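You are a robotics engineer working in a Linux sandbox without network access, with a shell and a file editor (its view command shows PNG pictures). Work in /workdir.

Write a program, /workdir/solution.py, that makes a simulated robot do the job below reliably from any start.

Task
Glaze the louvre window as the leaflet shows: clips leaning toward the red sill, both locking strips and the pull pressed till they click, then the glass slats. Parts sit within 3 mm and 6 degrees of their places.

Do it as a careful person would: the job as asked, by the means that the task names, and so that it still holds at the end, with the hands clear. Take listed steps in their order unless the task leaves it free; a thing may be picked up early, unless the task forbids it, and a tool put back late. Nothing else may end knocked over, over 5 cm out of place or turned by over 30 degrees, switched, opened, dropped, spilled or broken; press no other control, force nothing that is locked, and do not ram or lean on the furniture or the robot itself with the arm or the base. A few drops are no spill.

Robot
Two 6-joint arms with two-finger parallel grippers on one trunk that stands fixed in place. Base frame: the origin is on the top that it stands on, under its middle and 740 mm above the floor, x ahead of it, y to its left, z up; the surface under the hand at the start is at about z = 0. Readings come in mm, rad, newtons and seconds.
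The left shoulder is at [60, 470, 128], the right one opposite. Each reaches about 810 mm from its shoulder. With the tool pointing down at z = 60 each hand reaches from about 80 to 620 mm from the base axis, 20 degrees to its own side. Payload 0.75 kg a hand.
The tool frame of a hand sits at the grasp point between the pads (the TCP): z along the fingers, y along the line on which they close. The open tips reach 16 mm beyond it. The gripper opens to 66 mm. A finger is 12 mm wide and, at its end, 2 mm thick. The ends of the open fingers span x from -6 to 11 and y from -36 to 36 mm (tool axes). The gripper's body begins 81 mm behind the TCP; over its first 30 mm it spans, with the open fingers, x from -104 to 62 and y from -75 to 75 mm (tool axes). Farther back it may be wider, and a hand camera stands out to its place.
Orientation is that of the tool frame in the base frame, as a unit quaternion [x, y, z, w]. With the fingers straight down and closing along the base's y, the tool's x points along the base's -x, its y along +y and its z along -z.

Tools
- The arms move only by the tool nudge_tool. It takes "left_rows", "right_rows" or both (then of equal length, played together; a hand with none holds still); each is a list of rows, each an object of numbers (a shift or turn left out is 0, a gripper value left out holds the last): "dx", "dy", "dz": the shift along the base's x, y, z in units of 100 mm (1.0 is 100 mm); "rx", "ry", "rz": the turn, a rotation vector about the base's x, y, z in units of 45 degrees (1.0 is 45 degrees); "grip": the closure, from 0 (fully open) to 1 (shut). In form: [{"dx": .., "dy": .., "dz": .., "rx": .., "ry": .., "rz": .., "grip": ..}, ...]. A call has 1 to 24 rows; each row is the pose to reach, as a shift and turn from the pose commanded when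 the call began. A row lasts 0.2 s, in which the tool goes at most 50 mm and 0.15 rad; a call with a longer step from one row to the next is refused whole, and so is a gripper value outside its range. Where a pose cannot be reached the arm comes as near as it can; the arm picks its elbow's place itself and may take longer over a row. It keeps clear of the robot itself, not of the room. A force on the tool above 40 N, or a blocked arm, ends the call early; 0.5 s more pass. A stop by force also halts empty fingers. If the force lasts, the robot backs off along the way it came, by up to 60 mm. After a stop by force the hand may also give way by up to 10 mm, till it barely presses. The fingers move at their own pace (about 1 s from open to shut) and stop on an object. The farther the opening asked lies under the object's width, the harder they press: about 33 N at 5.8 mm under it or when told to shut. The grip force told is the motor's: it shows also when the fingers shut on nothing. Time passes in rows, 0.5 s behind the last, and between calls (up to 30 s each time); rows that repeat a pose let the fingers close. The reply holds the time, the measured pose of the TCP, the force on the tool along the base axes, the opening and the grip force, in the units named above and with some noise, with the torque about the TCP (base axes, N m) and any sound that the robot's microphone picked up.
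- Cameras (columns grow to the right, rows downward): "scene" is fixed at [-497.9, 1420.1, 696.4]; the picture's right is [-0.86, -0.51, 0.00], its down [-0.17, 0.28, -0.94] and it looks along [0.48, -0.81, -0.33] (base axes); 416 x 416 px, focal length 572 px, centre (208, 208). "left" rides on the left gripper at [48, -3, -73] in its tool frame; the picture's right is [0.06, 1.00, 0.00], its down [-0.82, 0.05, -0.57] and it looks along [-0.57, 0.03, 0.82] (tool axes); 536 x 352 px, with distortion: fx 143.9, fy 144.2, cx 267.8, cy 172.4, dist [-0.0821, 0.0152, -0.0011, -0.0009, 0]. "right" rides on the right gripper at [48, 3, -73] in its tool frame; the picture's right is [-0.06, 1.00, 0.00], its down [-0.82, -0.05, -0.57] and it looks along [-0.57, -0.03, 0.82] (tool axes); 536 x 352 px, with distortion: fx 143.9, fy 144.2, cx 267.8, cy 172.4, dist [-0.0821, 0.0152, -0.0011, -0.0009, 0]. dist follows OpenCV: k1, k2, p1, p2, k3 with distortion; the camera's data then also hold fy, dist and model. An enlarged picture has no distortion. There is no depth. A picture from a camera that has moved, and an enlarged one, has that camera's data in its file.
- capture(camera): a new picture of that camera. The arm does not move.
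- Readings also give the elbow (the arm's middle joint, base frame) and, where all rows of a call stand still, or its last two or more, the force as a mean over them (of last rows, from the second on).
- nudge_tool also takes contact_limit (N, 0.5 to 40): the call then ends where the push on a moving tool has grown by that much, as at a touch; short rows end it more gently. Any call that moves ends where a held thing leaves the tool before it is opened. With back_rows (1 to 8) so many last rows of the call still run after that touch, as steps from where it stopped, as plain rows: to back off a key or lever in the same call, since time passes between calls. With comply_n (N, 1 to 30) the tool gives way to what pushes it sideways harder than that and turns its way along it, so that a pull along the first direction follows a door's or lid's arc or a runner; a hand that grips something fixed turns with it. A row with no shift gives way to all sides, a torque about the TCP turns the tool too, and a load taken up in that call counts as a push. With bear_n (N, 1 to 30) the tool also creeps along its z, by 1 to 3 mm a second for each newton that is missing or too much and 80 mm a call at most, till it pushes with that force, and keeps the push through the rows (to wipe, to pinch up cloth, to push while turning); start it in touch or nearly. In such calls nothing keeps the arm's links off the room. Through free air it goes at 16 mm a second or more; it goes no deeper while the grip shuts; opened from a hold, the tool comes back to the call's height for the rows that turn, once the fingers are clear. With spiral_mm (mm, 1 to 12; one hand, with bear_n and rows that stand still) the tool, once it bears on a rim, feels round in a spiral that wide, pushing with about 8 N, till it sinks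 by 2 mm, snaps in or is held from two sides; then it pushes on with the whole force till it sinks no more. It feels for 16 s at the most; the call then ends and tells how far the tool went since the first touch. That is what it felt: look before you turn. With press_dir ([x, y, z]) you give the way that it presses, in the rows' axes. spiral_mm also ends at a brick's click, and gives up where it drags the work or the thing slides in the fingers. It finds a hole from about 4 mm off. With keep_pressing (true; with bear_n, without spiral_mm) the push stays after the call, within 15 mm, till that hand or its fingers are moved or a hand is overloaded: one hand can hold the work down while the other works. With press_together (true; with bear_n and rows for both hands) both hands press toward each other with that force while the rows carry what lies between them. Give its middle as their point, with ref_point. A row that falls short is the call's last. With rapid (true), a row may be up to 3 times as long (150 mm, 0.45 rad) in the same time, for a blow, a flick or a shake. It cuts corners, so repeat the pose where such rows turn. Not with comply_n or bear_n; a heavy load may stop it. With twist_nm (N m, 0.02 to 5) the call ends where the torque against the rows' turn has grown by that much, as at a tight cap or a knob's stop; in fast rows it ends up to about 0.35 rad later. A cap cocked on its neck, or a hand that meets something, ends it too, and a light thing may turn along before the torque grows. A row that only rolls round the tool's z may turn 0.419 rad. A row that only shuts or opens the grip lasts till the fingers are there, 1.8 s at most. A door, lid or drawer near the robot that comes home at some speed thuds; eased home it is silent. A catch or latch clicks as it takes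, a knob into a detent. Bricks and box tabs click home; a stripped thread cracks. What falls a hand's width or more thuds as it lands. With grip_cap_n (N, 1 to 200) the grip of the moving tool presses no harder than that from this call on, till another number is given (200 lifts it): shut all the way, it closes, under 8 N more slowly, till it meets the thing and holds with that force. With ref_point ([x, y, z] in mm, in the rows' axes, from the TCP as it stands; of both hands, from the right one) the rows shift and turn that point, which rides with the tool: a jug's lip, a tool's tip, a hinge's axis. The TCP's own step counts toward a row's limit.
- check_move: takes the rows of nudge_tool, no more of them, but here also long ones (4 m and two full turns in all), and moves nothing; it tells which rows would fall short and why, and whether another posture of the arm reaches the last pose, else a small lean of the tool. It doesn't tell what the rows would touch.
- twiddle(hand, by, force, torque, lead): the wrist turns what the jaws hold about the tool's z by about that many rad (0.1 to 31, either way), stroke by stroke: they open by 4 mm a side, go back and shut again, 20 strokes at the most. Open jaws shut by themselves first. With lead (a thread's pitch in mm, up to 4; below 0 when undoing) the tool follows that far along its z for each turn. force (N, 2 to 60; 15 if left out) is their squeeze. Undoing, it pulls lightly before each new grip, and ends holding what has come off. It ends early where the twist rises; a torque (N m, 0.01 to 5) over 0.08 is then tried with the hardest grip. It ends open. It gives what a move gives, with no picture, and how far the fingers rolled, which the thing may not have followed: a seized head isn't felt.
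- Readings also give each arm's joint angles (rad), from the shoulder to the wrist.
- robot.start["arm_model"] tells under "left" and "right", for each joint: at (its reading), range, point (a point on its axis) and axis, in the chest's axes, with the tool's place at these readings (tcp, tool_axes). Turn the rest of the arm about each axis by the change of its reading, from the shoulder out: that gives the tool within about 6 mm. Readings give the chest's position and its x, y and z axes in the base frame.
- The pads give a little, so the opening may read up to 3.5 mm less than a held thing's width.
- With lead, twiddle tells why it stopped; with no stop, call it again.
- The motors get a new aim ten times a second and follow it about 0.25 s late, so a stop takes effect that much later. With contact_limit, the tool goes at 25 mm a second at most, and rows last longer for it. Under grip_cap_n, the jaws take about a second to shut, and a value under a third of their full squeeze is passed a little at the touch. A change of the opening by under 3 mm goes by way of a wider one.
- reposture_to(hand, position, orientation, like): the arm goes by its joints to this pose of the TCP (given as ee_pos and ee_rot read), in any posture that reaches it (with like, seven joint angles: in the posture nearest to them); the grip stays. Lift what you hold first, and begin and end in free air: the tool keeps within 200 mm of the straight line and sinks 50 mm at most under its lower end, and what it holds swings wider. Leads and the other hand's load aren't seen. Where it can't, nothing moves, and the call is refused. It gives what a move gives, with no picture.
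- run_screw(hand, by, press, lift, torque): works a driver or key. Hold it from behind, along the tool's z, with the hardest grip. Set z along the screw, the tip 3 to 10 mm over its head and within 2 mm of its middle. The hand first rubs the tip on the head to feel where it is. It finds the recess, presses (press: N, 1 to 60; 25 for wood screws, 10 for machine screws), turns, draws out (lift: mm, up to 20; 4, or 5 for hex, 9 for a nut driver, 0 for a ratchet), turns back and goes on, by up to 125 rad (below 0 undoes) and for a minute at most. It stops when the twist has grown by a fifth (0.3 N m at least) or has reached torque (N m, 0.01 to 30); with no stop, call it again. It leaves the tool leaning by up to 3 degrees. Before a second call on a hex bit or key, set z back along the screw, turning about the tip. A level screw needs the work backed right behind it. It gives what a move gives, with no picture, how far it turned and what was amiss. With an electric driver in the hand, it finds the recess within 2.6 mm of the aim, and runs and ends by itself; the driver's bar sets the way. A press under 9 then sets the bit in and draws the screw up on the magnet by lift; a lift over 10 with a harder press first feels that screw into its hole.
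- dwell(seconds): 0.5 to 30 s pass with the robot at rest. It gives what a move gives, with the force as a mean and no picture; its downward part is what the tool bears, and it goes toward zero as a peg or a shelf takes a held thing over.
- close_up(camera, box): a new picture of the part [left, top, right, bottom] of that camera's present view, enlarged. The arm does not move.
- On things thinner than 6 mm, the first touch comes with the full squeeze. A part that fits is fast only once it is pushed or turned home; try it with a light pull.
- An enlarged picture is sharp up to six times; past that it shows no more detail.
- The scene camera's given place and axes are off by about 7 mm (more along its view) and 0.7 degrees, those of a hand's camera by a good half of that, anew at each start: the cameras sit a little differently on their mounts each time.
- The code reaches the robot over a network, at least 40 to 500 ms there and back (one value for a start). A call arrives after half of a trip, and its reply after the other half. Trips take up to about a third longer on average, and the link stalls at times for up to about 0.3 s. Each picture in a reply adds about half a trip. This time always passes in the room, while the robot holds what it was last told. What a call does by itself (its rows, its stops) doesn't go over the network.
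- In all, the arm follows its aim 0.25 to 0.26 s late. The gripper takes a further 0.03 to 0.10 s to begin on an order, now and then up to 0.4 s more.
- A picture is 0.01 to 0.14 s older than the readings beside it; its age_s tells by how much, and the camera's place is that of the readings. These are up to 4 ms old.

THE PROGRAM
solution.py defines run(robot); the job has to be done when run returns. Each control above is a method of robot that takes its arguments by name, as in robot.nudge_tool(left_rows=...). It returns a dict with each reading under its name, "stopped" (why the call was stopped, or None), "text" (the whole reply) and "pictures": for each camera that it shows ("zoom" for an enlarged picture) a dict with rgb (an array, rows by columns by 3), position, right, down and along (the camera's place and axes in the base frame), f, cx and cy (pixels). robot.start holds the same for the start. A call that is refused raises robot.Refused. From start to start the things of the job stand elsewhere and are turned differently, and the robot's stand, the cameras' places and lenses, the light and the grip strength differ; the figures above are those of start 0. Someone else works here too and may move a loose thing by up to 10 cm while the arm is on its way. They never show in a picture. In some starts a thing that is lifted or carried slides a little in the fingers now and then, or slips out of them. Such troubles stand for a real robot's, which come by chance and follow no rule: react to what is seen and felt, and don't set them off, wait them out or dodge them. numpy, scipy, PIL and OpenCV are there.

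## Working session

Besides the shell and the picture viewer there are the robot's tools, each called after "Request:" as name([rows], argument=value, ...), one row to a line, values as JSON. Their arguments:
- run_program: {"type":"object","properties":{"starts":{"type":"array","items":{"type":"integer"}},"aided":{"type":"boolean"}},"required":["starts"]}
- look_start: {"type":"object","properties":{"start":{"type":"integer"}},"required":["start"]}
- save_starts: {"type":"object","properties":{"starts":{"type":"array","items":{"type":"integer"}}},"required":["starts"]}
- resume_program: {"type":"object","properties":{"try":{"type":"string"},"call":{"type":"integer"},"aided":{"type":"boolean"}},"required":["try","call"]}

Start 0 reads:
time_s: 0.0
left_ee_pos: [345.7, 67.5, 220.2]
left_ee_rot: [0.004, 1.0, 0.01, -0.007]
left_force: [0.4, -0.6, 0.6]
left_torque: [0.01, -0.02, 0.02]
left_gripper_width: 65.9
left_gripper_force: 0.0
left_joint angles: [0.953, 0.541, 0.0, 0.81, 0.002, 1.815, 0.944]
left_elbow: [178.8, 302.1, 354.0]
right_ee_pos: [347.8, -230.4, 222.9]
right_ee_rot: [-0.002, 1.0, -0.007, -0.007]
right_force: [1.2, 0.6, 0.3]
right_torque: [-0.02, 0.03, 0.02]
right_gripper_width: 65.9
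right_gripper_force: 0.0
right_joint angles: [0.695, 0.063, 0.0, 1.511, 0.0, 1.587, 0.689]
right_elbow: [120.0, -420.1, 424.0]
chest position: [-0.1, 0.1, 128.0]
chest axes: [[1.0, 0.0, 0.0], [0.0, 1.0, 0.0], [0.0, 0.0, 1.0]]
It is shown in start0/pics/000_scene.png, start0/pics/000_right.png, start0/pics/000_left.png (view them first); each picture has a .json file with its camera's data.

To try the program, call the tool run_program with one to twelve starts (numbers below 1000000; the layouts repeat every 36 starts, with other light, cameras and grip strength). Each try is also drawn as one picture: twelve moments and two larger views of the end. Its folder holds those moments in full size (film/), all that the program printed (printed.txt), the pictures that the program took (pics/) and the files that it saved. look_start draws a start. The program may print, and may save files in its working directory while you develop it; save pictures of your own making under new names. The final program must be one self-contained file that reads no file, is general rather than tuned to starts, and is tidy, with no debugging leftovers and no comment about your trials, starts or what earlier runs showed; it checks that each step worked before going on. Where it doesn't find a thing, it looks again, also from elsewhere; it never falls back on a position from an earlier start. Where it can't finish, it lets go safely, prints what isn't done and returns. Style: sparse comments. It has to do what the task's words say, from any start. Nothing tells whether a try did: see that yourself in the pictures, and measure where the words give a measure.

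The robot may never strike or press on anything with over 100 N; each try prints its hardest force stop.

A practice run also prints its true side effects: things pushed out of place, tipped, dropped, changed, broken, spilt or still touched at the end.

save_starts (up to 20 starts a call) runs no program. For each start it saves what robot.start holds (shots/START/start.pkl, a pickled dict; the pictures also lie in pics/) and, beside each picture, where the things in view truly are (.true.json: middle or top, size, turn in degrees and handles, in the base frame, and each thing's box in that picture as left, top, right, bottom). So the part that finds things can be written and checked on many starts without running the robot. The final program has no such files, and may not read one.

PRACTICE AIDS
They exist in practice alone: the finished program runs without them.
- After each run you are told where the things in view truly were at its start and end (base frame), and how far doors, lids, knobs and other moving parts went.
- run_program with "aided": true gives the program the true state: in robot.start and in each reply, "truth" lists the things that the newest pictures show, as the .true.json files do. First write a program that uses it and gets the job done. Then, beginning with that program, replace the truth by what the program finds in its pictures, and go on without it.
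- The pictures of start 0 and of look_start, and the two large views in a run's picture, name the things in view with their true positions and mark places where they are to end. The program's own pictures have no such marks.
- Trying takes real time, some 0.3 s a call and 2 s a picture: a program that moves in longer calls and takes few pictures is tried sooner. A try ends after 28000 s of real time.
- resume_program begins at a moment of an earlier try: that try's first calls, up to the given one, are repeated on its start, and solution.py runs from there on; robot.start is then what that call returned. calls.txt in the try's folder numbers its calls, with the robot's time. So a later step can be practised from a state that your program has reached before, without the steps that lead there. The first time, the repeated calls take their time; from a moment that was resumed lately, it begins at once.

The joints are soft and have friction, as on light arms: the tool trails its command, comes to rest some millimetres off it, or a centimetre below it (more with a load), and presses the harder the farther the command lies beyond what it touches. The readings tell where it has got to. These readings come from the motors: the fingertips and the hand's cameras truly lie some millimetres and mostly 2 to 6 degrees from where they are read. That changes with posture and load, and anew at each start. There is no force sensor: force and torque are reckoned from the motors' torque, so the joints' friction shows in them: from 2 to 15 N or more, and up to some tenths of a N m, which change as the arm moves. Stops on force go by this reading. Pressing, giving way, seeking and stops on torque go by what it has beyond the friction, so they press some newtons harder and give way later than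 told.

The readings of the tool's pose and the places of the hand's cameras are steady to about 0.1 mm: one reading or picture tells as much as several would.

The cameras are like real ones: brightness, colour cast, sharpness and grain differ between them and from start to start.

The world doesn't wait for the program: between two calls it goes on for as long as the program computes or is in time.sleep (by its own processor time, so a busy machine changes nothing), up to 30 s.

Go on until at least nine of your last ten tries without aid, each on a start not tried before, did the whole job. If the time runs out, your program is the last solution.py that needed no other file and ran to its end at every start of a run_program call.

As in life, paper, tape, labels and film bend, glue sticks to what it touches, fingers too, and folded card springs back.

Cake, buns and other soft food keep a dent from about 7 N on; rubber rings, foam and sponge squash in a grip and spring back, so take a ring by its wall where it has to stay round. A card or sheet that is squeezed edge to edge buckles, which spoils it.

```bash
cd /workdir; ls -laR . | head -50; for f in start0/pics/*.json; do echo $f; cat $f; echo; done; nproc; free -g; python3 -V
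```

```text
.:
total 16
drwxr-xr-x  4 agent agent 4096 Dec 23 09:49 .
drwxr-xr-x 22 root  root  4096 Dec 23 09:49 ..
drwxr-xr-x  2 agent agent 4096 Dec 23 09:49 pics
drwxr-xr-x  3 agent agent 4096 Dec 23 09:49 start0

./pics:
total 8
drwxr-xr-x 2 agent agent 4096 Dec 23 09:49 .
drwxr-xr-x 4 agent agent 4096 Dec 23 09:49 ..

./start0:
total 12
drwxr-xr-x 3 agent agent 4096 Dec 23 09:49 .
drwxr-xr-x 4 agent agent 4096 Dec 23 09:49 ..
drwxr-xr-x 2 agent agent 4096 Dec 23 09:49 pics

./start0/pics:
total 800
drwxr-xr-x 2 agent agent   4096 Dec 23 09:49 .
drwxr-xr-x 3 agent agent   4096 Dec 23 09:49 ..
-rw-r--r-- 1 agent agent    274 Jan  1  1970 000_left.json
-rw-r--r-- 1 agent agent 299476 Jan  1  1970 000_left.png
-rw-r--r-- 1 agent agent    278 Jan  1  1970 000_right.json
-rw-r--r-- 1 agent agent 233107 Jan  1  1970 000_right.png
-rw-r--r-- 1 agent agent    196 Jan  1  1970 000_scene.json
-rw-r--r-- 1 agent agent 260319 Jan  1  1970 000_scene.png
start0/pics/000_left.json
{"position": [300.1, 63.6, 292.9], "right": [-0.0521, 0.9984, 0.0188], "down": [0.8248, 0.0324, 0.5644], "along": [0.5629, 0.0449, -0.8253], "f": 143.9, "cx": 267.8, "cy": 172.4, "fy": 144.2, "dist": [-0.0821, 0.0152, -0.0011, -0.0009, 0], "model": "radial", "age_s": 0.118}
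start0/pics/000_right.json
{"position": [302.2, -226.6, 296.8], "right": [0.0559, 0.9983, -0.0147], "down": [0.8248, -0.0379, 0.5641], "along": [0.5627, -0.0436, -0.8256], "f": 143.9, "cx": 267.8, "cy": 172.4, "fy": 144.2, "dist": [-0.0821, 0.0152, -0.0011, -0.0009, 0], "model": "radial", "age_s": 0.122}
start0/pics/000_scene.json
{"position": [-497.9, 1420.1, 696.4], "right": [-0.8584, -0.513, 0.0], "down": [-0.1701, 0.2846, -0.9434], "along": [0.484, -0.8098, -0.3316], "f": 571.5, "cx": 208.0, "cy": 208.0, "age_s": 0.096}
2
               total        used        free      shared  buff/cache   available
Mem:               3           0           3           0           0           3
Swap:              0           0           0
Python 3.13.15
```

View /workdir/start0/pics/000_scene.png

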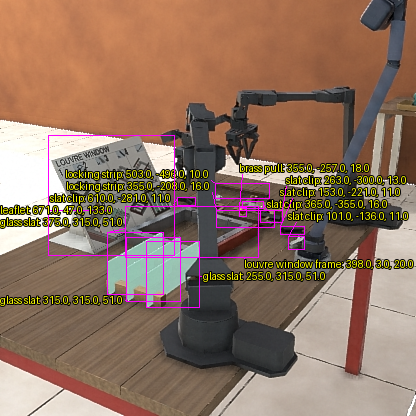

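View /workdir/start0/pics/000_right.png

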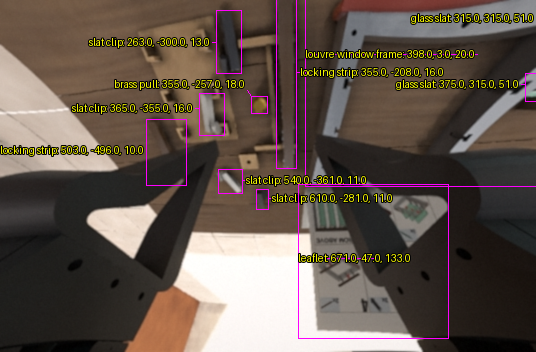

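View /workdir/start0/pics/000_left.png

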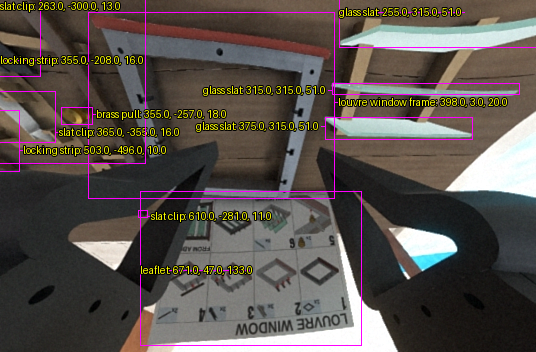

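Request:
save_starts(starts=[0,1,2,3,4,5,6,7,8,9,10,11,12,13,14,15,16,17,18,19])

```text
shots/0: start.pkl, pics/000_scene.true.json, pics/000_right.true.json, pics/000_left.true.json
shots/1: start.pkl, pics/000_scene.true.json, pics/000_right.true.json, pics/000_left.true.json
shots/2: start.pkl, pics/000_scene.true.json, pics/000_right.true.json, pics/000_left.true.json
shots/3: start.pkl, pics/000_scene.true.json, pics/000_right.true.json, pics/000_left.true.json
shots/4: start.pkl, pics/000_scene.true.json, pics/000_right.true.json, pics/000_left.true.json
shots/5: start.pkl, pics/000_scene.true.json, pics/000_right.true.json, pics/000_left.true.json
shots/6: start.pkl, pics/000_scene.true.json, pics/000_right.true.json, pics/000_left.true.json
shots/7: start.pkl, pics/000_scene.true.json, pics/000_right.true.json, pics/000_left.true.json
shots/8: start.pkl, pics/000_scene.true.json, pics/000_right.true.json, pics/000_left.true.json
shots/9: start.pkl, pics/000_scene.true.json, pics/000_right.true.json, pics/000_left.true.json
shots/10: start.pkl, pics/000_scene.true.json, pics/000_right.true.json, pics/000_left.true.json
shots/11: start.pkl, pics/000_scene.true.json, pics/000_right.true.json, pics/000_left.true.json
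shots/12: start.pkl, pics/000_scene.true.json, pics/000_right.true.json, pics/000_left.true.json
shots/13: start.pkl, pics/000_scene.true.json, pics/000_right.true.json, pics/000_left.true.json
shots/14: start.pkl, pics/000_scene.true.json, pics/000_right.true.json, pics/000_left.true.json
shots/15: start.pkl, pics/000_scene.true.json, pics/000_right.true.json, pics/000_left.true.json
shots/16: start.pkl, pics/000_scene.true.json, pics/000_right.true.json, pics/000_left.true.json
shots/17: start.pkl, pics/000_scene.true.json, pics/000_right.true.json, pics/000_left.true.json
shots/18: start.pkl, pics/000_scene.true.json, pics/000_right.true.json, pics/000_left.true.json
shots/19: start.pkl, pics/000_scene.true.json, pics/000_right.true.json, pics/000_left.true.json
```

Request:
look_start(start=1)

```text
time_s: 0.0
left_ee_pos: [309.9, 171.7, 286.8]
left_ee_rot: [0.002, 1.0, 0.008, -0.006]
left_force: [0.4, -0.8, 0.0]
left_torque: [0.01, 0.0, 0.01]
left_gripper_width: 65.9
left_gripper_force: 0.1
left_joint angles: [0.873, 0.141, 0.0, 1.194, 0.0, 1.826, 0.869]
left_elbow: [125.0, 392.0, 417.1]
right_ee_pos: [335.8, -101.7, 221.4]
right_ee_rot: [-0.003, 1.0, -0.008, -0.006]
right_force: [-0.5, -0.2, 0.2]
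right_torque: [0.01, 0.0, 0.02]
right_gripper_width: 65.9
right_gripper_force: 0.1
right_joint angles: [0.927, 0.379, 0.0, 1.07, 0.002, 1.712, 0.918]
right_elbow: [160.1, -337.1, 384.9]
chest position: [0.1, -0.2, 128.2]
chest axes: [[1.0, -0.0002, 0.0], [0.0002, 1.0, 0.0], [0.0, 0.0, 1.0]]
pictures: runs/002_start1/pics/000_scene.png, runs/002_start1/pics/000_right.png, runs/002_start1/pics/000_left.png
```

```bash
cd /workdir; ls shots/0 shots/0/pics; cat shots/0/pics/000_scene.true.json; echo; cat shots/0/pics/000_left.true.json; echo; python3 -c "
import pickle
d=pickle.load(open('shots/0/start.pkl','rb'))
for k,v in d.items():
    if k=='pictures':
        for c,p in v.items(): print(c,{a:(b if a!='rgb' else b.shape) for a,b in p.items()})
    else: print(k,':',v)
"
```

```text
shots/0:
pics
start.pkl

shots/0/pics:
000_left.json
000_left.png
000_left.true.json
000_right.json
000_right.png
000_right.true.json
000_scene.json
000_scene.png
000_scene.true.json
{"time_s": 0.0, "things": [{"name": "louvre window frame", "centre": [398.0, 3.0, 20.0], "size": [312.0, 292.0, 40.0], "yaw": -96.0, "tilt": 0, "foot_top_z": [0.0, 40.0], "box": [125, 206, 258, 257]}, {"name": "slat clip", "centre": [101.0, -136.0, 11.0], "size": [29.0, 48.0, 70.0], "yaw": 156.0, "tilt": 66, "foot_top_z": [-26.0, 47.0], "box": [288, 236, 304, 249]}, {"name": "slat clip", "centre": [365.0, -355.0, 16.0], "size": [29.0, 48.0, 70.0], "yaw": -100.0, "tilt": 64, "foot_top_z": [-24.0, 57.0], "box": [242, 201, 263, 208]}, {"name": "slat clip", "centre": [540.0, -361.0, 11.0], "size": [29.0, 48.0, 70.0], "yaw": 109.0, "tilt": 66, "foot_top_z": [-26.0, 47.0]}, {"name": "slat clip", "centre": [153.0, -221.0, 11.0], "size": [29.0, 48.0, 70.0], "yaw": -42.0, "tilt": 66, "foot_top_z": [-26.0, 47.0], "box":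 [280, 226, 304, 234]}, {"name": "slat clip", "centre": [263.0, -300.0, 13.0], "size": [29.0, 48.0, 70.0], "yaw": -90.0, "tilt": 64, "foot_top_z": [-27.0, 54.0], "box": [260, 210, 282, 222]}, {"name": "slat clip", "centre": [610.0, -281.0, 11.0], "size": [29.0, 48.0, 70.0], "yaw": 90.0, "tilt": 66, "foot_top_z": [-26.0, 47.0], "box": [177, 197, 195, 205]}, {"name": "glass slat", "centre": [255.0, 315.0, 51.0], "size": [232.0, 5.0, 90.0], "yaw": -90.0, "tilt": 0, "foot_top_z": [6.0, 96.0], "box": [146, 241, 199, 307]}, {"name": "glass slat", "centre": [315.0, 315.0, 51.0], "size": [232.0, 5.0, 90.0], "yaw": -90.0, "tilt": 0, "foot_top_z": [6.0, 96.0], "box": [126, 237, 180, 301]}, {"name": "glass slat", "centre": [375.0, 315.0, 51.0], "size": [232.0, 5.0, 90.0], "yaw": -90.0, "tilt": 0, "foot_top_z": [6.0, 96.0], "box": [107, 232, 163, 294]}, {"name": "locking strip", "centre": [355.0, -208.0, 16.0], "size": [21.0, 276.0, 20.0], "yaw": -90.0, "tilt": 0, "foot_top_z": [6.0, 26.0], "box": [216, 210, 274, 227]}, {"name": "locking strip", "centre": [503.0, -496.0, 10.0], "size": [21.0, 276.0, 20.0], "yaw": -92.0, "tilt": 0, "foot_top_z": [0.0, 20.0], "box": [215, 183, 269, 198]}, {"name": "brass pull", "centre": [355.0, -257.0, 18.0], "size": [26.0, 26.0, 35.0], "yaw": 30.0, "tilt": 0, "foot_top_z": [0.0, 35.0], "box": [239, 207, 246, 216]}, {"name": "leaflet", "centre": [671.0, 47.0, 133.0], "size": [420.0, 193.0, 265.0], "yaw": -90.0, "tilt": 0, "foot_top_z": [0.0, 265.0], "box": [48, 135, 174, 255]}]}
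{"time_s": 0.0, "things": [{"name": "louvre window frame", "centre": [398.0, 3.0, 20.0], "size": [312.0, 292.0, 40.0], "yaw": -96.0, "tilt": 0, "foot_top_z": [0.0, 40.0], "box": [88, 12, 334, 198]}, {"name": "slat clip", "centre": [101.0, -136.0, 11.0], "size": [29.0, 48.0, 70.0], "yaw": 156.0, "tilt": 66, "foot_top_z": [-26.0, 47.0]}, {"name": "slat clip", "centre": [365.0, -355.0, 16.0], "size": [29.0, 48.0, 70.0], "yaw": -100.0, "tilt": 64, "foot_top_z": [-24.0, 57.0], "box": [-19, 91, 55, 142]}, {"name": "slat clip", "centre": [540.0, -361.0, 11.0], "size": [29.0, 48.0, 70.0], "yaw": 109.0, "tilt": 66, "foot_top_z": [-26.0, 47.0]}, {"name": "slat clip", "centre": [153.0, -221.0, 11.0], "size": [29.0, 48.0, 70.0], "yaw": -42.0, "tilt": 66, "foot_top_z": [-26.0, 47.0]}, {"name": "slat clip", "centre": [263.0, -300.0, 13.0], "size": [29.0, 48.0, 70.0], "yaw": -90.0, "tilt": 64, "foot_top_z": [-27.0, 54.0], "box": [-168, -68, 40, 76]}, {"name": "slat clip", "centre": [610.0, -281.0, 11.0], "size": [29.0, 48.0, 70.0], "yaw": 90.0, "tilt": 66, "foot_top_z": [-26.0, 47.0], "box": [138, 210, 147, 217]}, {"name": "glass slat", "centre": [255.0, 315.0, 51.0], "size": [232.0, 5.0, 90.0], "yaw": -90.0, "tilt": 0, "foot_top_z": [6.0, 96.0], "box": [339, -18, 655, 47]}, {"name": "glass slat", "centre": [315.0, 315.0, 51.0], "size": [232.0, 5.0, 90.0], "yaw": -90.0, "tilt": 0, "foot_top_z": [6.0, 96.0], "box": [332, 83, 519, 94]}, {"name": "glass slat", "centre": [375.0, 315.0, 51.0], "size": [232.0, 5.0, 90.0], "yaw": -90.0, "tilt": 0, "foot_top_z": [6.0, 96.0], "box": [325, 117, 472, 139]}, {"name": "locking strip", "centre": [355.0, -208.0, 16.0], "size": [21.0, 276.0, 20.0], "yaw": -90.0, "tilt": 0, "foot_top_z": [6.0, 26.0], "box": [-31, -43, 145, 163]}, {"name": "locking strip",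 "centre": [503.0, -496.0, 10.0], "size": [21.0, 276.0, 20.0], "yaw": -92.0, "tilt": 0, "foot_top_z": [0.0, 20.0], "box": [-101, 110, 19, 171]}, {"name": "brass pull", "centre": [355.0, -257.0, 18.0], "size": [26.0, 26.0, 35.0], "yaw": 30.0, "tilt": 0, "foot_top_z": [0.0, 35.0], "box": [61, 107, 92, 124]}, {"name": "leaflet", "centre": [671.0, 47.0, 133.0], "size": [420.0, 193.0, 265.0], "yaw": -90.0, "tilt": 0, "foot_top_z": [0.0, 265.0], "box": [140, 191, 361, 345]}]}
stopped : None
text : time_s: 0.0
left_ee_pos: [345.7, 67.5, 220.2]
left_ee_rot: [0.004, 1.0, 0.01, -0.007]
left_force: [0.4, -0.6, 0.6]
left_torque: [0.01, -0.02, 0.02]
left_gripper_width: 65.9
left_gripper_force: 0.0
left_joint angles: [0.953, 0.541, 0.0, 0.81, 0.002, 1.815, 0.944]
left_elbow: [178.8, 302.1, 354.0]
right_ee_pos: [347.8, -230.4, 222.9]
right_ee_rot: [-0.002, 1.0, -0.007, -0.007]
right_force: [1.2, 0.6, 0.3]
right_torque: [-0.02, 0.03, 0.02]
right_gripper_width: 65.9
right_gripper_force: 0.0
right_joint angles: [0.695, 0.063, 0.0, 1.511, 0.0, 1.587, 0.689]
right_elbow: [120.0, -420.1, 424.0]
chest position: [-0.1, 0.1, 128.0]
chest axes: [[1.0, 0.0, 0.0], [0.0, 1.0, 0.0], [0.0, 0.0, 1.0]]
time_s : 0.0
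left_ee_pos : [345.7, 67.5, 220.2]
left_ee_rot : [0.004, 1.0, 0.01, -0.007]
left_force : [0.4, -0.6, 0.6]
left_torque : [0.01, -0.02, 0.02]
left_gripper_width : 65.9
left_gripper_force : 0.0
left_joint angles : [0.953, 0.541, 0.0, 0.81, 0.002, 1.815, 0.944]
left_elbow : [178.8, 302.1, 354.0]
right_ee_pos : [347.8, -230.4, 222.9]
right_ee_rot : [-0.002, 1.0, -0.007, -0.007]
right_force : [1.2, 0.6, 0.3]
right_torque : [-0.02, 0.03, 0.02]
right_gripper_width : 65.9
right_gripper_force : 0.0
right_joint angles : [0.695, 0.063, 0.0, 1.511, 0.0, 1.587, 0.689]
right_elbow : [120.0, -420.1, 424.0]
chest position : [-0.1, 0.1, 128.0]
chest axes : [[1.0, 0.0, 0.0], [0.0, 1.0, 0.0], [0.0, 0.0, 1.0]]
scene {'position': array([-497.9, 1420.1,  696.4]), 'right': array([-0.8584, -0.513 ,  0.    ]), 'down': array([-0.1701,  0.2846, -0.9434]), 'along': array([ 0.484 , -0.8098, -0.3316]), 'f': 571.5, 'cx': 208.0, 'cy': 208.0, 'age_s': 0.096, 'rgb': (416, 416, 3)}
right {'position': array([ 302.2, -226.6,  296.8]), 'right': array([ 0.0559,  0.9983, -0.0147]), 'down': array([ 0.8248, -0.0379,  0.5641]), 'along': array([ 0.5627, -0.0436, -0.8256]), 'f': 143.9, 'cx': 267.8, 'cy': 172.4, 'fy': 144.2, 'dist': array([-0.0821,  0.0152, -0.0011, -0.0009,  0.    ]), 'model': 'radial', 'age_s': 0.122, 'rgb': (352, 536, 3)}
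left {'position': array([300.1,  63.6, 292.9]), 'right': array([-0.0521,  0.9984,  0.0188]), 'down': array([0.8248, 0.0324, 0.5644]), 'along': array([ 0.5629,  0.0449, -0.8253]), 'f': 143.9, 'cx': 267.8, 'cy': 172.4, 'fy': 144.2, 'dist': array([-0.0821,  0.0152, -0.0011, -0.0009,  0.    ]), 'model': 'radial', 'age_s': 0.118, 'rgb': (352, 536, 3)}
arm_model : {'left': {'at': [0.95295, 0.54158, 0.0, 0.80913, 0.0014, 1.81514, 0.9451], 'range': [[-3.05433, 3.05433], [-1.81514, 1.22173], [0.0, 0.0], [0.03491, 3.10669], [-3.05433, 3.05433], [-1.8326, 2.19911], [-3.05433, 3.05433]], 'point': [[60.0, 470.0, -48.0], [60.0, 470.0, 0.0], [60.0, 470.0, 0.0], [179.1, 302.3, 226.4], [292.2, 143.2, 270.1], [348.7, 63.7, 291.9], [347.1, 65.7, 187.2]], 'axis': [[0.0, 0.0, -1.0], [0.8152, 0.5792, 0.0], [0.0, 0.0, 0.0], [0.8152, 0.5792, 0.0], [-0.5652, 0.7955, -0.2184], [0.8154, 0.579, -0.0014], [0.0152, -0.0189, 0.9997]], 'slides': [False, False, False, False, False, False, False], 'tcp': [345.7, 67.5, 92.2], 'tool_axes': [[-0.9999, 0.0073, 0.0145], [0.0076, 0.9998, 0.0188], [-0.0144, 0.0189, -0.9997]]}, 'right': {'at': [0.69464, 0.06336, 0.0, 1.51111, -0.00052, 1.5872, 0.68993], 'range': [[-3.05433, 3.05433], [-1.81514, 1.22173], [0.0, 0.0], [0.03491, 3.10669], [-3.05433, 3.05433], [-1.8326, 2.19911], [-3.05433, 3.05433]], 'point': [[60.0, -470.0, -48.0], [60.0, -470.0, 0.0], [60.0, -470.0, 0.0], [120.2, -419.8, 295.7], [273.9, -291.8, 294.9], [350.7, -227.8, 294.6], [349.1, -229.1, 189.8]], 'axis': [[0.0, 0.0, 1.0], [-0.6402, 0.7682, 0.0], [0.0, 0.0, 0.0], [-0.6402, 0.7682, 0.0], [0.7682, 0.6402, -0.0036], [-0.6402, 0.7682, -0.0006], [-0.0151, -0.0133, -0.9998]], 'slides': [False, False, False, False, False, False, False], 'tcp': [347.8, -230.4, 94.9], 'tool_axes': [[-0.9999, -0.0039, 0.0143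], [-0.0041, 0.9999, -0.0133], [-0.0143, -0.0133, -0.9998]]}}
```

View /workdir/runs/002_start1/pics/000_scene.png

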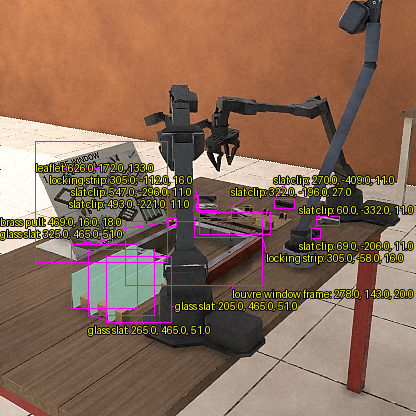

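View /workdir/runs/002_start1/pics/000_left.png

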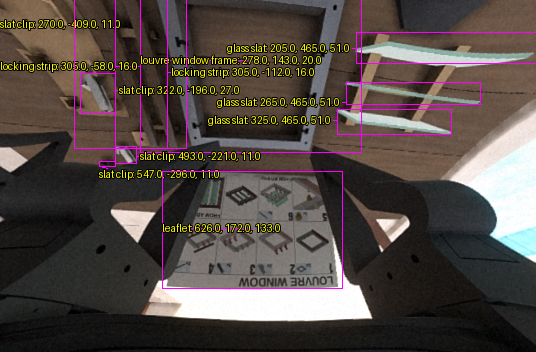

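View /workdir/runs/002_start1/pics/000_right.png

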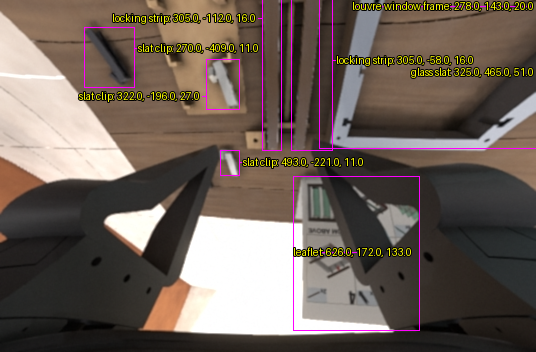

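Request:
save_starts(starts=[20,21,22,23,24,25,26,27,28,29,30,31,32,33,34,35])

```text
shots/20: start.pkl, pics/000_scene.true.json, pics/000_right.true.json, pics/000_left.true.json
shots/21: start.pkl, pics/000_scene.true.json, pics/000_right.true.json, pics/000_left.true.json
shots/22: start.pkl, pics/000_scene.true.json, pics/000_right.true.json, pics/000_left.true.json
shots/23: start.pkl, pics/000_scene.true.json, pics/000_right.true.json, pics/000_left.true.json
shots/24: start.pkl, pics/000_scene.true.json, pics/000_right.true.json, pics/000_left.true.json
shots/25: start.pkl, pics/000_scene.true.json, pics/000_right.true.json, pics/000_left.true.json
shots/26: start.pkl, pics/000_scene.true.json, pics/000_right.true.json, pics/000_left.true.json
shots/27: start.pkl, pics/000_scene.true.json, pics/000_right.true.json, pics/000_left.true.json
shots/28: start.pkl, pics/000_scene.true.json, pics/000_right.true.json, pics/000_left.true.json
shots/29: start.pkl, pics/000_scene.true.json, pics/000_right.true.json, pics/000_left.true.json
shots/30: start.pkl, pics/000_scene.true.json, pics/000_right.true.json, pics/000_left.true.json
shots/31: start.pkl, pics/000_scene.true.json, pics/000_right.true.json, pics/000_left.true.json
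shots/32: start.pkl, pics/000_scene.true.json, pics/000_right.true.json, pics/000_left.true.json
shots/33: start.pkl, pics/000_scene.true.json, pics/000_right.true.json, pics/000_left.true.json
shots/34: start.pkl, pics/000_scene.true.json, pics/000_right.true.json, pics/000_left.true.json
shots/35: start.pkl, pics/000_scene.true.json, pics/000_right.true.json, pics/000_left.true.json
```

```bash
cd /workdir; cat > summ.py <<'E'
import json,glob,sys,pickle
for s in map(int,sys.argv[1:]):
    T={}
    for c in ['scene','left','right']:
        for t in json.load(open(f'shots/{s}/pics/000_{c}.true.json'))['things']:
            T[(t['name'],tuple(t['centre']))]=t
    d=pickle.load(open(f'shots/{s}/start.pkl','rb'))
    print('==',s,d['left_ee_pos'],d['right_ee_pos'],d['arm_model']['left']['point'][0],d['arm_model']['right']['point'][0],d['chest position'])
    by={}
    for (n,c),t in T.items(): by.setdefault(n,[]).append('(%d,%d,%d y%d t%d)'%(*c,t['yaw'],t['tilt']))
    for n,v in by.items(): print('  ',n.split()[-1],' '.join(v))
E
python3 summ.py $(seq 0 11)
cat > solution.py <<'E'
import numpy as np, cv2
def run(robot):
    r=robot.close_up(camera='left',box=[140,190,360,345])
    r=robot.close_up(camera='left',box=[145,195,255,270])
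    r=robot.close_up(camera='scene',box=[45,130,175,260])
    r=robot.close_up(camera='scene',box=[170,170,310,260])
    r=robot.close_up(camera='right',box=[140,0,320,180])
    r=robot.close_up(camera='left',box=[80,0,340,200])
    print(r['text'])
    print({k:v for k,v in r['pictures']['zoom'].items() if k!='rgb'}, r['pictures']['zoom']['rgb'].shape, r['pictures'].keys())
E
```

```text
== 0 [345.7, 67.5, 220.2] [347.8, -230.4, 222.9] [60.0, 470.0, -48.0] [60.0, -470.0, -48.0] [-0.1, 0.1, 128.0]
   frame (398,3,20 y-96 t0)
   clip (101,-136,11 y156 t66) (365,-355,16 y-100 t64) (540,-361,11 y109 t66) (153,-221,11 y-42 t66) (263,-300,13 y-90 t64) (610,-281,11 y90 t66)
   slat (255,315,51 y-90 t0) (315,315,51 y-90 t0) (375,315,51 y-90 t0)
   strip (355,-208,16 y-90 t0) (503,-496,10 y-92 t0)
   pull (355,-257,18 y30 t0)
   leaflet (671,47,133 y-90 t0)
== 1 [309.9, 171.7, 286.8] [335.8, -101.7, 221.4] [60.0, 470.0, -48.0] [60.0, -470.0, -48.0] [0.1, -0.2, 128.2]
   frame (278,143,20 y-89 t0)
   clip (60,-332,11 y-72 t66) (493,-221,11 y92 t66) (322,-196,27 y108 t39) (547,-296,11 y96 t66) (69,-206,11 y69 t66) (270,-409,11 y-73 t66)
   slat (205,465,51 y-90 t0) (265,465,51 y-90 t0) (325,465,51 y-90 t0)
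   strip (305,-58,16 y-90 t0) (305,-112,16 y-90 t0)
   pull (469,16,18 y-87 t0)
   leaflet (626,172,133 y-90 t0)
== 2 [320.3, 148.9, 265.3] [338.8, -95.5, 222.2] [60.0, 470.0, -48.0] [60.0, -470.0, -48.0] [-0.1, 0.1, 128.1]
   frame (319,74,20 y179 t0)
   clip (144,-274,11 y-20 t66) (246,-279,13 y-71 t67) (654,-146,11 y-45 t66) (88,-223,11 y-9 t66) (452,-404,11 y-86 t66) (538,-32,11 y30 t66)
   slat (255,415,51 y-90 t0) (315,415,51 y-90 t0) (375,415,51 y-90 t0)
   strip (355,-108,16 y-90 t0) (390,-191,15 y-91 t0)
   pull (279,-341,21 y-111 t0)
   leaflet (678,187,133 y-90 t0)
== 3 [340.1, 244.1, 255.7] [333.3, -111.9, 247.8] [60.0, 470.0, -48.0] [60.0, -470.0, -48.0] [0.1, 0.0, 127.9]
   frame (397,112,20 y-95 t0)
   clip (323,-399,11 y145 t66) (63,-179,11 y-178 t66) (365,-214,12 y172 t69) (155,-55,11 y-83 t66) (246,-248,12 y80 t63)
   slat (255,415,51 y-90 t0) (315,415,51 y-90 t0) (375,415,51 y-90 t0)
   strip (416,-105,15 y-89 t2) (355,-162,16 y-90 t0)
   pull (545,-239,18 y82 t0)
   leaflet (674,88,133 y-92 t0)
== 4 [290.5, 301.2, 318.1] [287.4, 3.7, 220.3] [60.0, 470.0, -48.0] [60.0, -470.0, -48.0] [0.0, 0.2, 128.1]
   frame (385,167,20 y-180 t0)
   clip (91,-284,11 y5 t66) (475,-210,11 y160 t66) (147,-172,11 y-110 t66) (413,-195,13 y139 t68) (302,-372,11 y-87 t66) (127,29,11 y35 t66)
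   slat (255,465,51 y-90 t0) (315,465,51 y-90 t0) (375,465,51 y-90 t0)
   strip (355,-58,16 y-90 t0) (355,-112,16 y-90 t0)
   pull (508,-14,18 y-171 t0)
   leaflet (678,143,133 y-93 t0)
== 5 [330.9, 123.0, 222.4] [330.5, -120.9, 248.7] [60.0, 470.0, -48.0] [60.0, -470.0, -48.0] [0.1, -0.0, 128.0]
   frame (370,151,20 y87 t0)
   clip (494,-189,13 y-6 t64) (466,-242,13 y-155 t64) (141,-245,11 y-38 t66) (65,-322,11 y-87 t66) (128,-128,11 y33 t66) (205,-253,14 y-50 t66)
   slat (205,465,51 y-90 t0) (265,465,51 y-90 t0) (325,465,51 y-90 t0)
   strip (305,-58,16 y-90 t0) (400,-108,16 y-88 t3)
   pull (340,-356,18 y57 t0)
   leaflet (641,159,133 y-89 t0)
== 6 [349.2, 229.7, 248.3] [280.1, -64.4, 274.2] [60.0, 470.0, -48.0] [60.0, -470.0, -48.0] [0.1, -0.1, 128.1]
   frame (356,185,20 y180 t0)
   clip (211,-202,12 y-128 t69) (160,-21,11 y-147 t66) (425,8,29 y175 t25) (201,-351,11 y-70 t66) (357,-111,13 y-132 t62) (129,-150,11 y24 t66)
   slat (255,465,51 y-90 t0) (315,465,51 y-90 t0) (375,465,51 y-90 t0)
   strip (355,-58,16 y-90 t0) (592,-220,10 y109 t0)
   pull (459,-311,18 y-75 t0)
   leaflet (659,136,133 y-86 t0)
== 7 [287.8, 12.8, 220.4] [362.2, -355.4, 223.8] [60.0, 470.0, -48.0] [60.0, -470.0, -48.0] [0.1, 0.0, 128.2]
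   frame (385,2,20 y-95 t0)
   clip (161,-342,11 y-118 t66) (45,-89,11 y-152 t66) (485,-393,11 y-153 t66) (428,-509,11 y91 t66) (261,-462,13 y103 t64) (525,-302,11 y-133 t66)
   slat (255,315,51 y-90 t0) (315,315,51 y-90 t0) (375,315,51 y-90 t0)
   strip (355,-208,16 y-90 t0) (253,-279,16 y-93 t3)
   pull (334,-451,18 y102 t0)
   leaflet (676,-65,133 y-85 t0)
== 8 [348.0, 58.6, 220.8] [330.9, -255.2, 280.5] [60.0, 470.0, -48.0] [60.0, -470.0, -48.0] [0.0, 0.0, 128.2]
   frame (343,99,20 y-91 t0)
   clip (108,58,11 y-99 t66) (264,-316,37 y-61 t8) (578,-279,11 y-22 t66) (125,-214,11 y-96 t66) (588,-189,11 y-49 t66) (244,-386,11 y-135 t66)
   slat (255,415,51 y-90 t0) (315,415,51 y-90 t0) (375,415,51 y-90 t0)
   strip (355,-108,16 y-90 t0) (355,-162,16 y-90 t0)
   pull (520,-392,18 y-173 t0)
   leaflet (685,146,133 y-89 t0)
== 9 [344.9, 74.1, 221.8] [291.4, -200.7, 304.1] [60.0, 470.0, -48.0] [60.0, -470.0, -48.0] [0.0, -0.1, 128.0]
   frame (262,99,20 y-178 t0)
   clip (584,-230,11 y102 t66) (534,-284,11 y-94 t66) (107,-177,11 y-88 t66) (288,-205,25 y-178 t44) (276,-387,13 y17 t64) (66,-224,13 y-137 t64)
   slat (255,415,51 y-90 t0) (315,415,51 y-90 t0) (375,415,51 y-90 t0)
   strip (355,-108,16 y-90 t0) (355,-162,16 y-90 t0)
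   pull (398,-380,18 y-55 t0)
   leaflet (579,179,133 y-97 t0)
== 10 [349.6, 42.0, 220.9] [377.0, -303.3, 224.3] [60.0, 470.0, -48.0] [60.0, -470.0, -48.0] [0.1, 0.0, 127.9]
   frame (371,-25,20 y179 t0)
   clip (333,-384,14 y-80 t66) (228,-513,11 y-50 t66) (606,-353,11 y116 t66) (405,-508,11 y127 t66) (66,-120,11 y-102 t66) (479,-387,11 y-52 t66)
   slat (255,315,51 y-90 t0) (315,315,51 y-90 t0) (375,315,51 y-90 t0)
   strip (355,-208,16 y-90 t0) (355,-262,16 y-90 t0)
   pull (71,-228,18 y-102 t0)
   leaflet (687,-97,133 y-88 t0)
== 11 [394.6, 471.5, 202.2] [287.6, -305.2, 354.1] [60.0, 470.0, -48.0] [60.0, -470.0, -48.0] [-0.0, -0.1, 127.9]
   frame (396,-88,20 y-89 t0)
   clip (338,-573,13 y-39 t64) (370,-455,14 y-90 t66) (535,-298,11 y169 t66) (311,-402,12 y122 t69) (47,-244,11 y-114 t66) (116,-601,11 y-90 t66)
   slat (255,215,51 y-90 t0) (315,215,51 y-90 t0) (375,215,51 y-90 t0)
   strip (355,-308,16 y-90 t0) (355,-362,16 y-90 t0)
   pull (628,-380,18 y-161 t0)
```

Request:
run_program(starts=[0])

```text
start 0: the program ran to its end; ended at 1 s after 6 calls; force stops 0; side effects: none; picture: runs/004_start0/film.png
truly, at the start (base frame, mm): louvre window frame middle [398.0, 3.0, 20.0], turned -96.0 degrees; slat clip middle [101.0, -136.0, 11.0], turned 156.0 degrees; slat clip middle [365.0, -355.0, 16.0], turned -100.0 degrees; slat clip middle [540.0, -361.0, 11.0], turned 109.0 degrees; slat clip middle [153.0, -221.0, 11.0], turned -42.0 degrees; slat clip middle [263.0, -300.0, 13.0], turned -90.0 degrees; slat clip middle [610.0, -281.0, 11.0], turned 90.0 degrees; glass slat middle [255.0, 315.0, 51.0], turned -90.0 degrees; glass slat middle [315.0, 315.0, 51.0], turned -90.0 degrees; glass slat middle [375.0, 315.0, 51.0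], turned -90.0 degrees; locking strip middle [355.0, -208.0, 16.0], turned -90.0 degrees; locking strip middle [503.0, -496.0, 10.0], turned -92.0 degrees; brass pull middle [355.0, -257.0, 18.0], turned 30.0 degrees; leaflet middle [671.0, 47.0, 133.0], turned -90.0 degrees
truly, at the end (base frame, mm): louvre window frame middle [398.0, 3.0, 20.0], turned -96.0 degrees; slat clip middle [101.0, -136.0, 11.0], turned 156.0 degrees; slat clip middle [365.0, -355.0, 16.0], turned -100.0 degrees; slat clip middle [540.0, -361.0, 11.0], turned 109.0 degrees; slat clip middle [153.0, -221.0, 11.0], turned -42.0 degrees; slat clip middle [263.0, -300.0, 13.0], turned -90.0 degrees; slat clip middle [610.0, -281.0, 11.0], turned 90.0 degrees; glass slat middle [255.0, 315.0, 51.0], turned -90.0 degrees; glass slat middle [315.0, 315.0, 51.0], turned -90.0 degrees; glass slat middle [375.0, 315.0, 51.0], turned -90.0 degrees; locking strip middle [355.0, -208.0, 16.0], turned -90.0 degrees; locking strip middle [503.0, -496.0, 10.0], turned -92.0 degrees; brass pull middle [355.0, -257.0, 18.0], turned 30.0 degrees; leaflet middle [671.0, 47.0, 133.0], turned -90.0 degrees
1.58 times; it has an f, cx and cy of its own
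{'position': array([300. ,  63.5, 293. ]), 'right': array([-0.0518,  0.9985,  0.0182]), 'down': array([0.8253, 0.0326, 0.5637]), 'along': array([ 0.5623,  0.0442, -0.8258]), 'f': 226.9, 'cx': 369.5, 'cy': 301.8, 'age_s': 0.096} (351, 536, 3) dict_keys(['zoom'])
```

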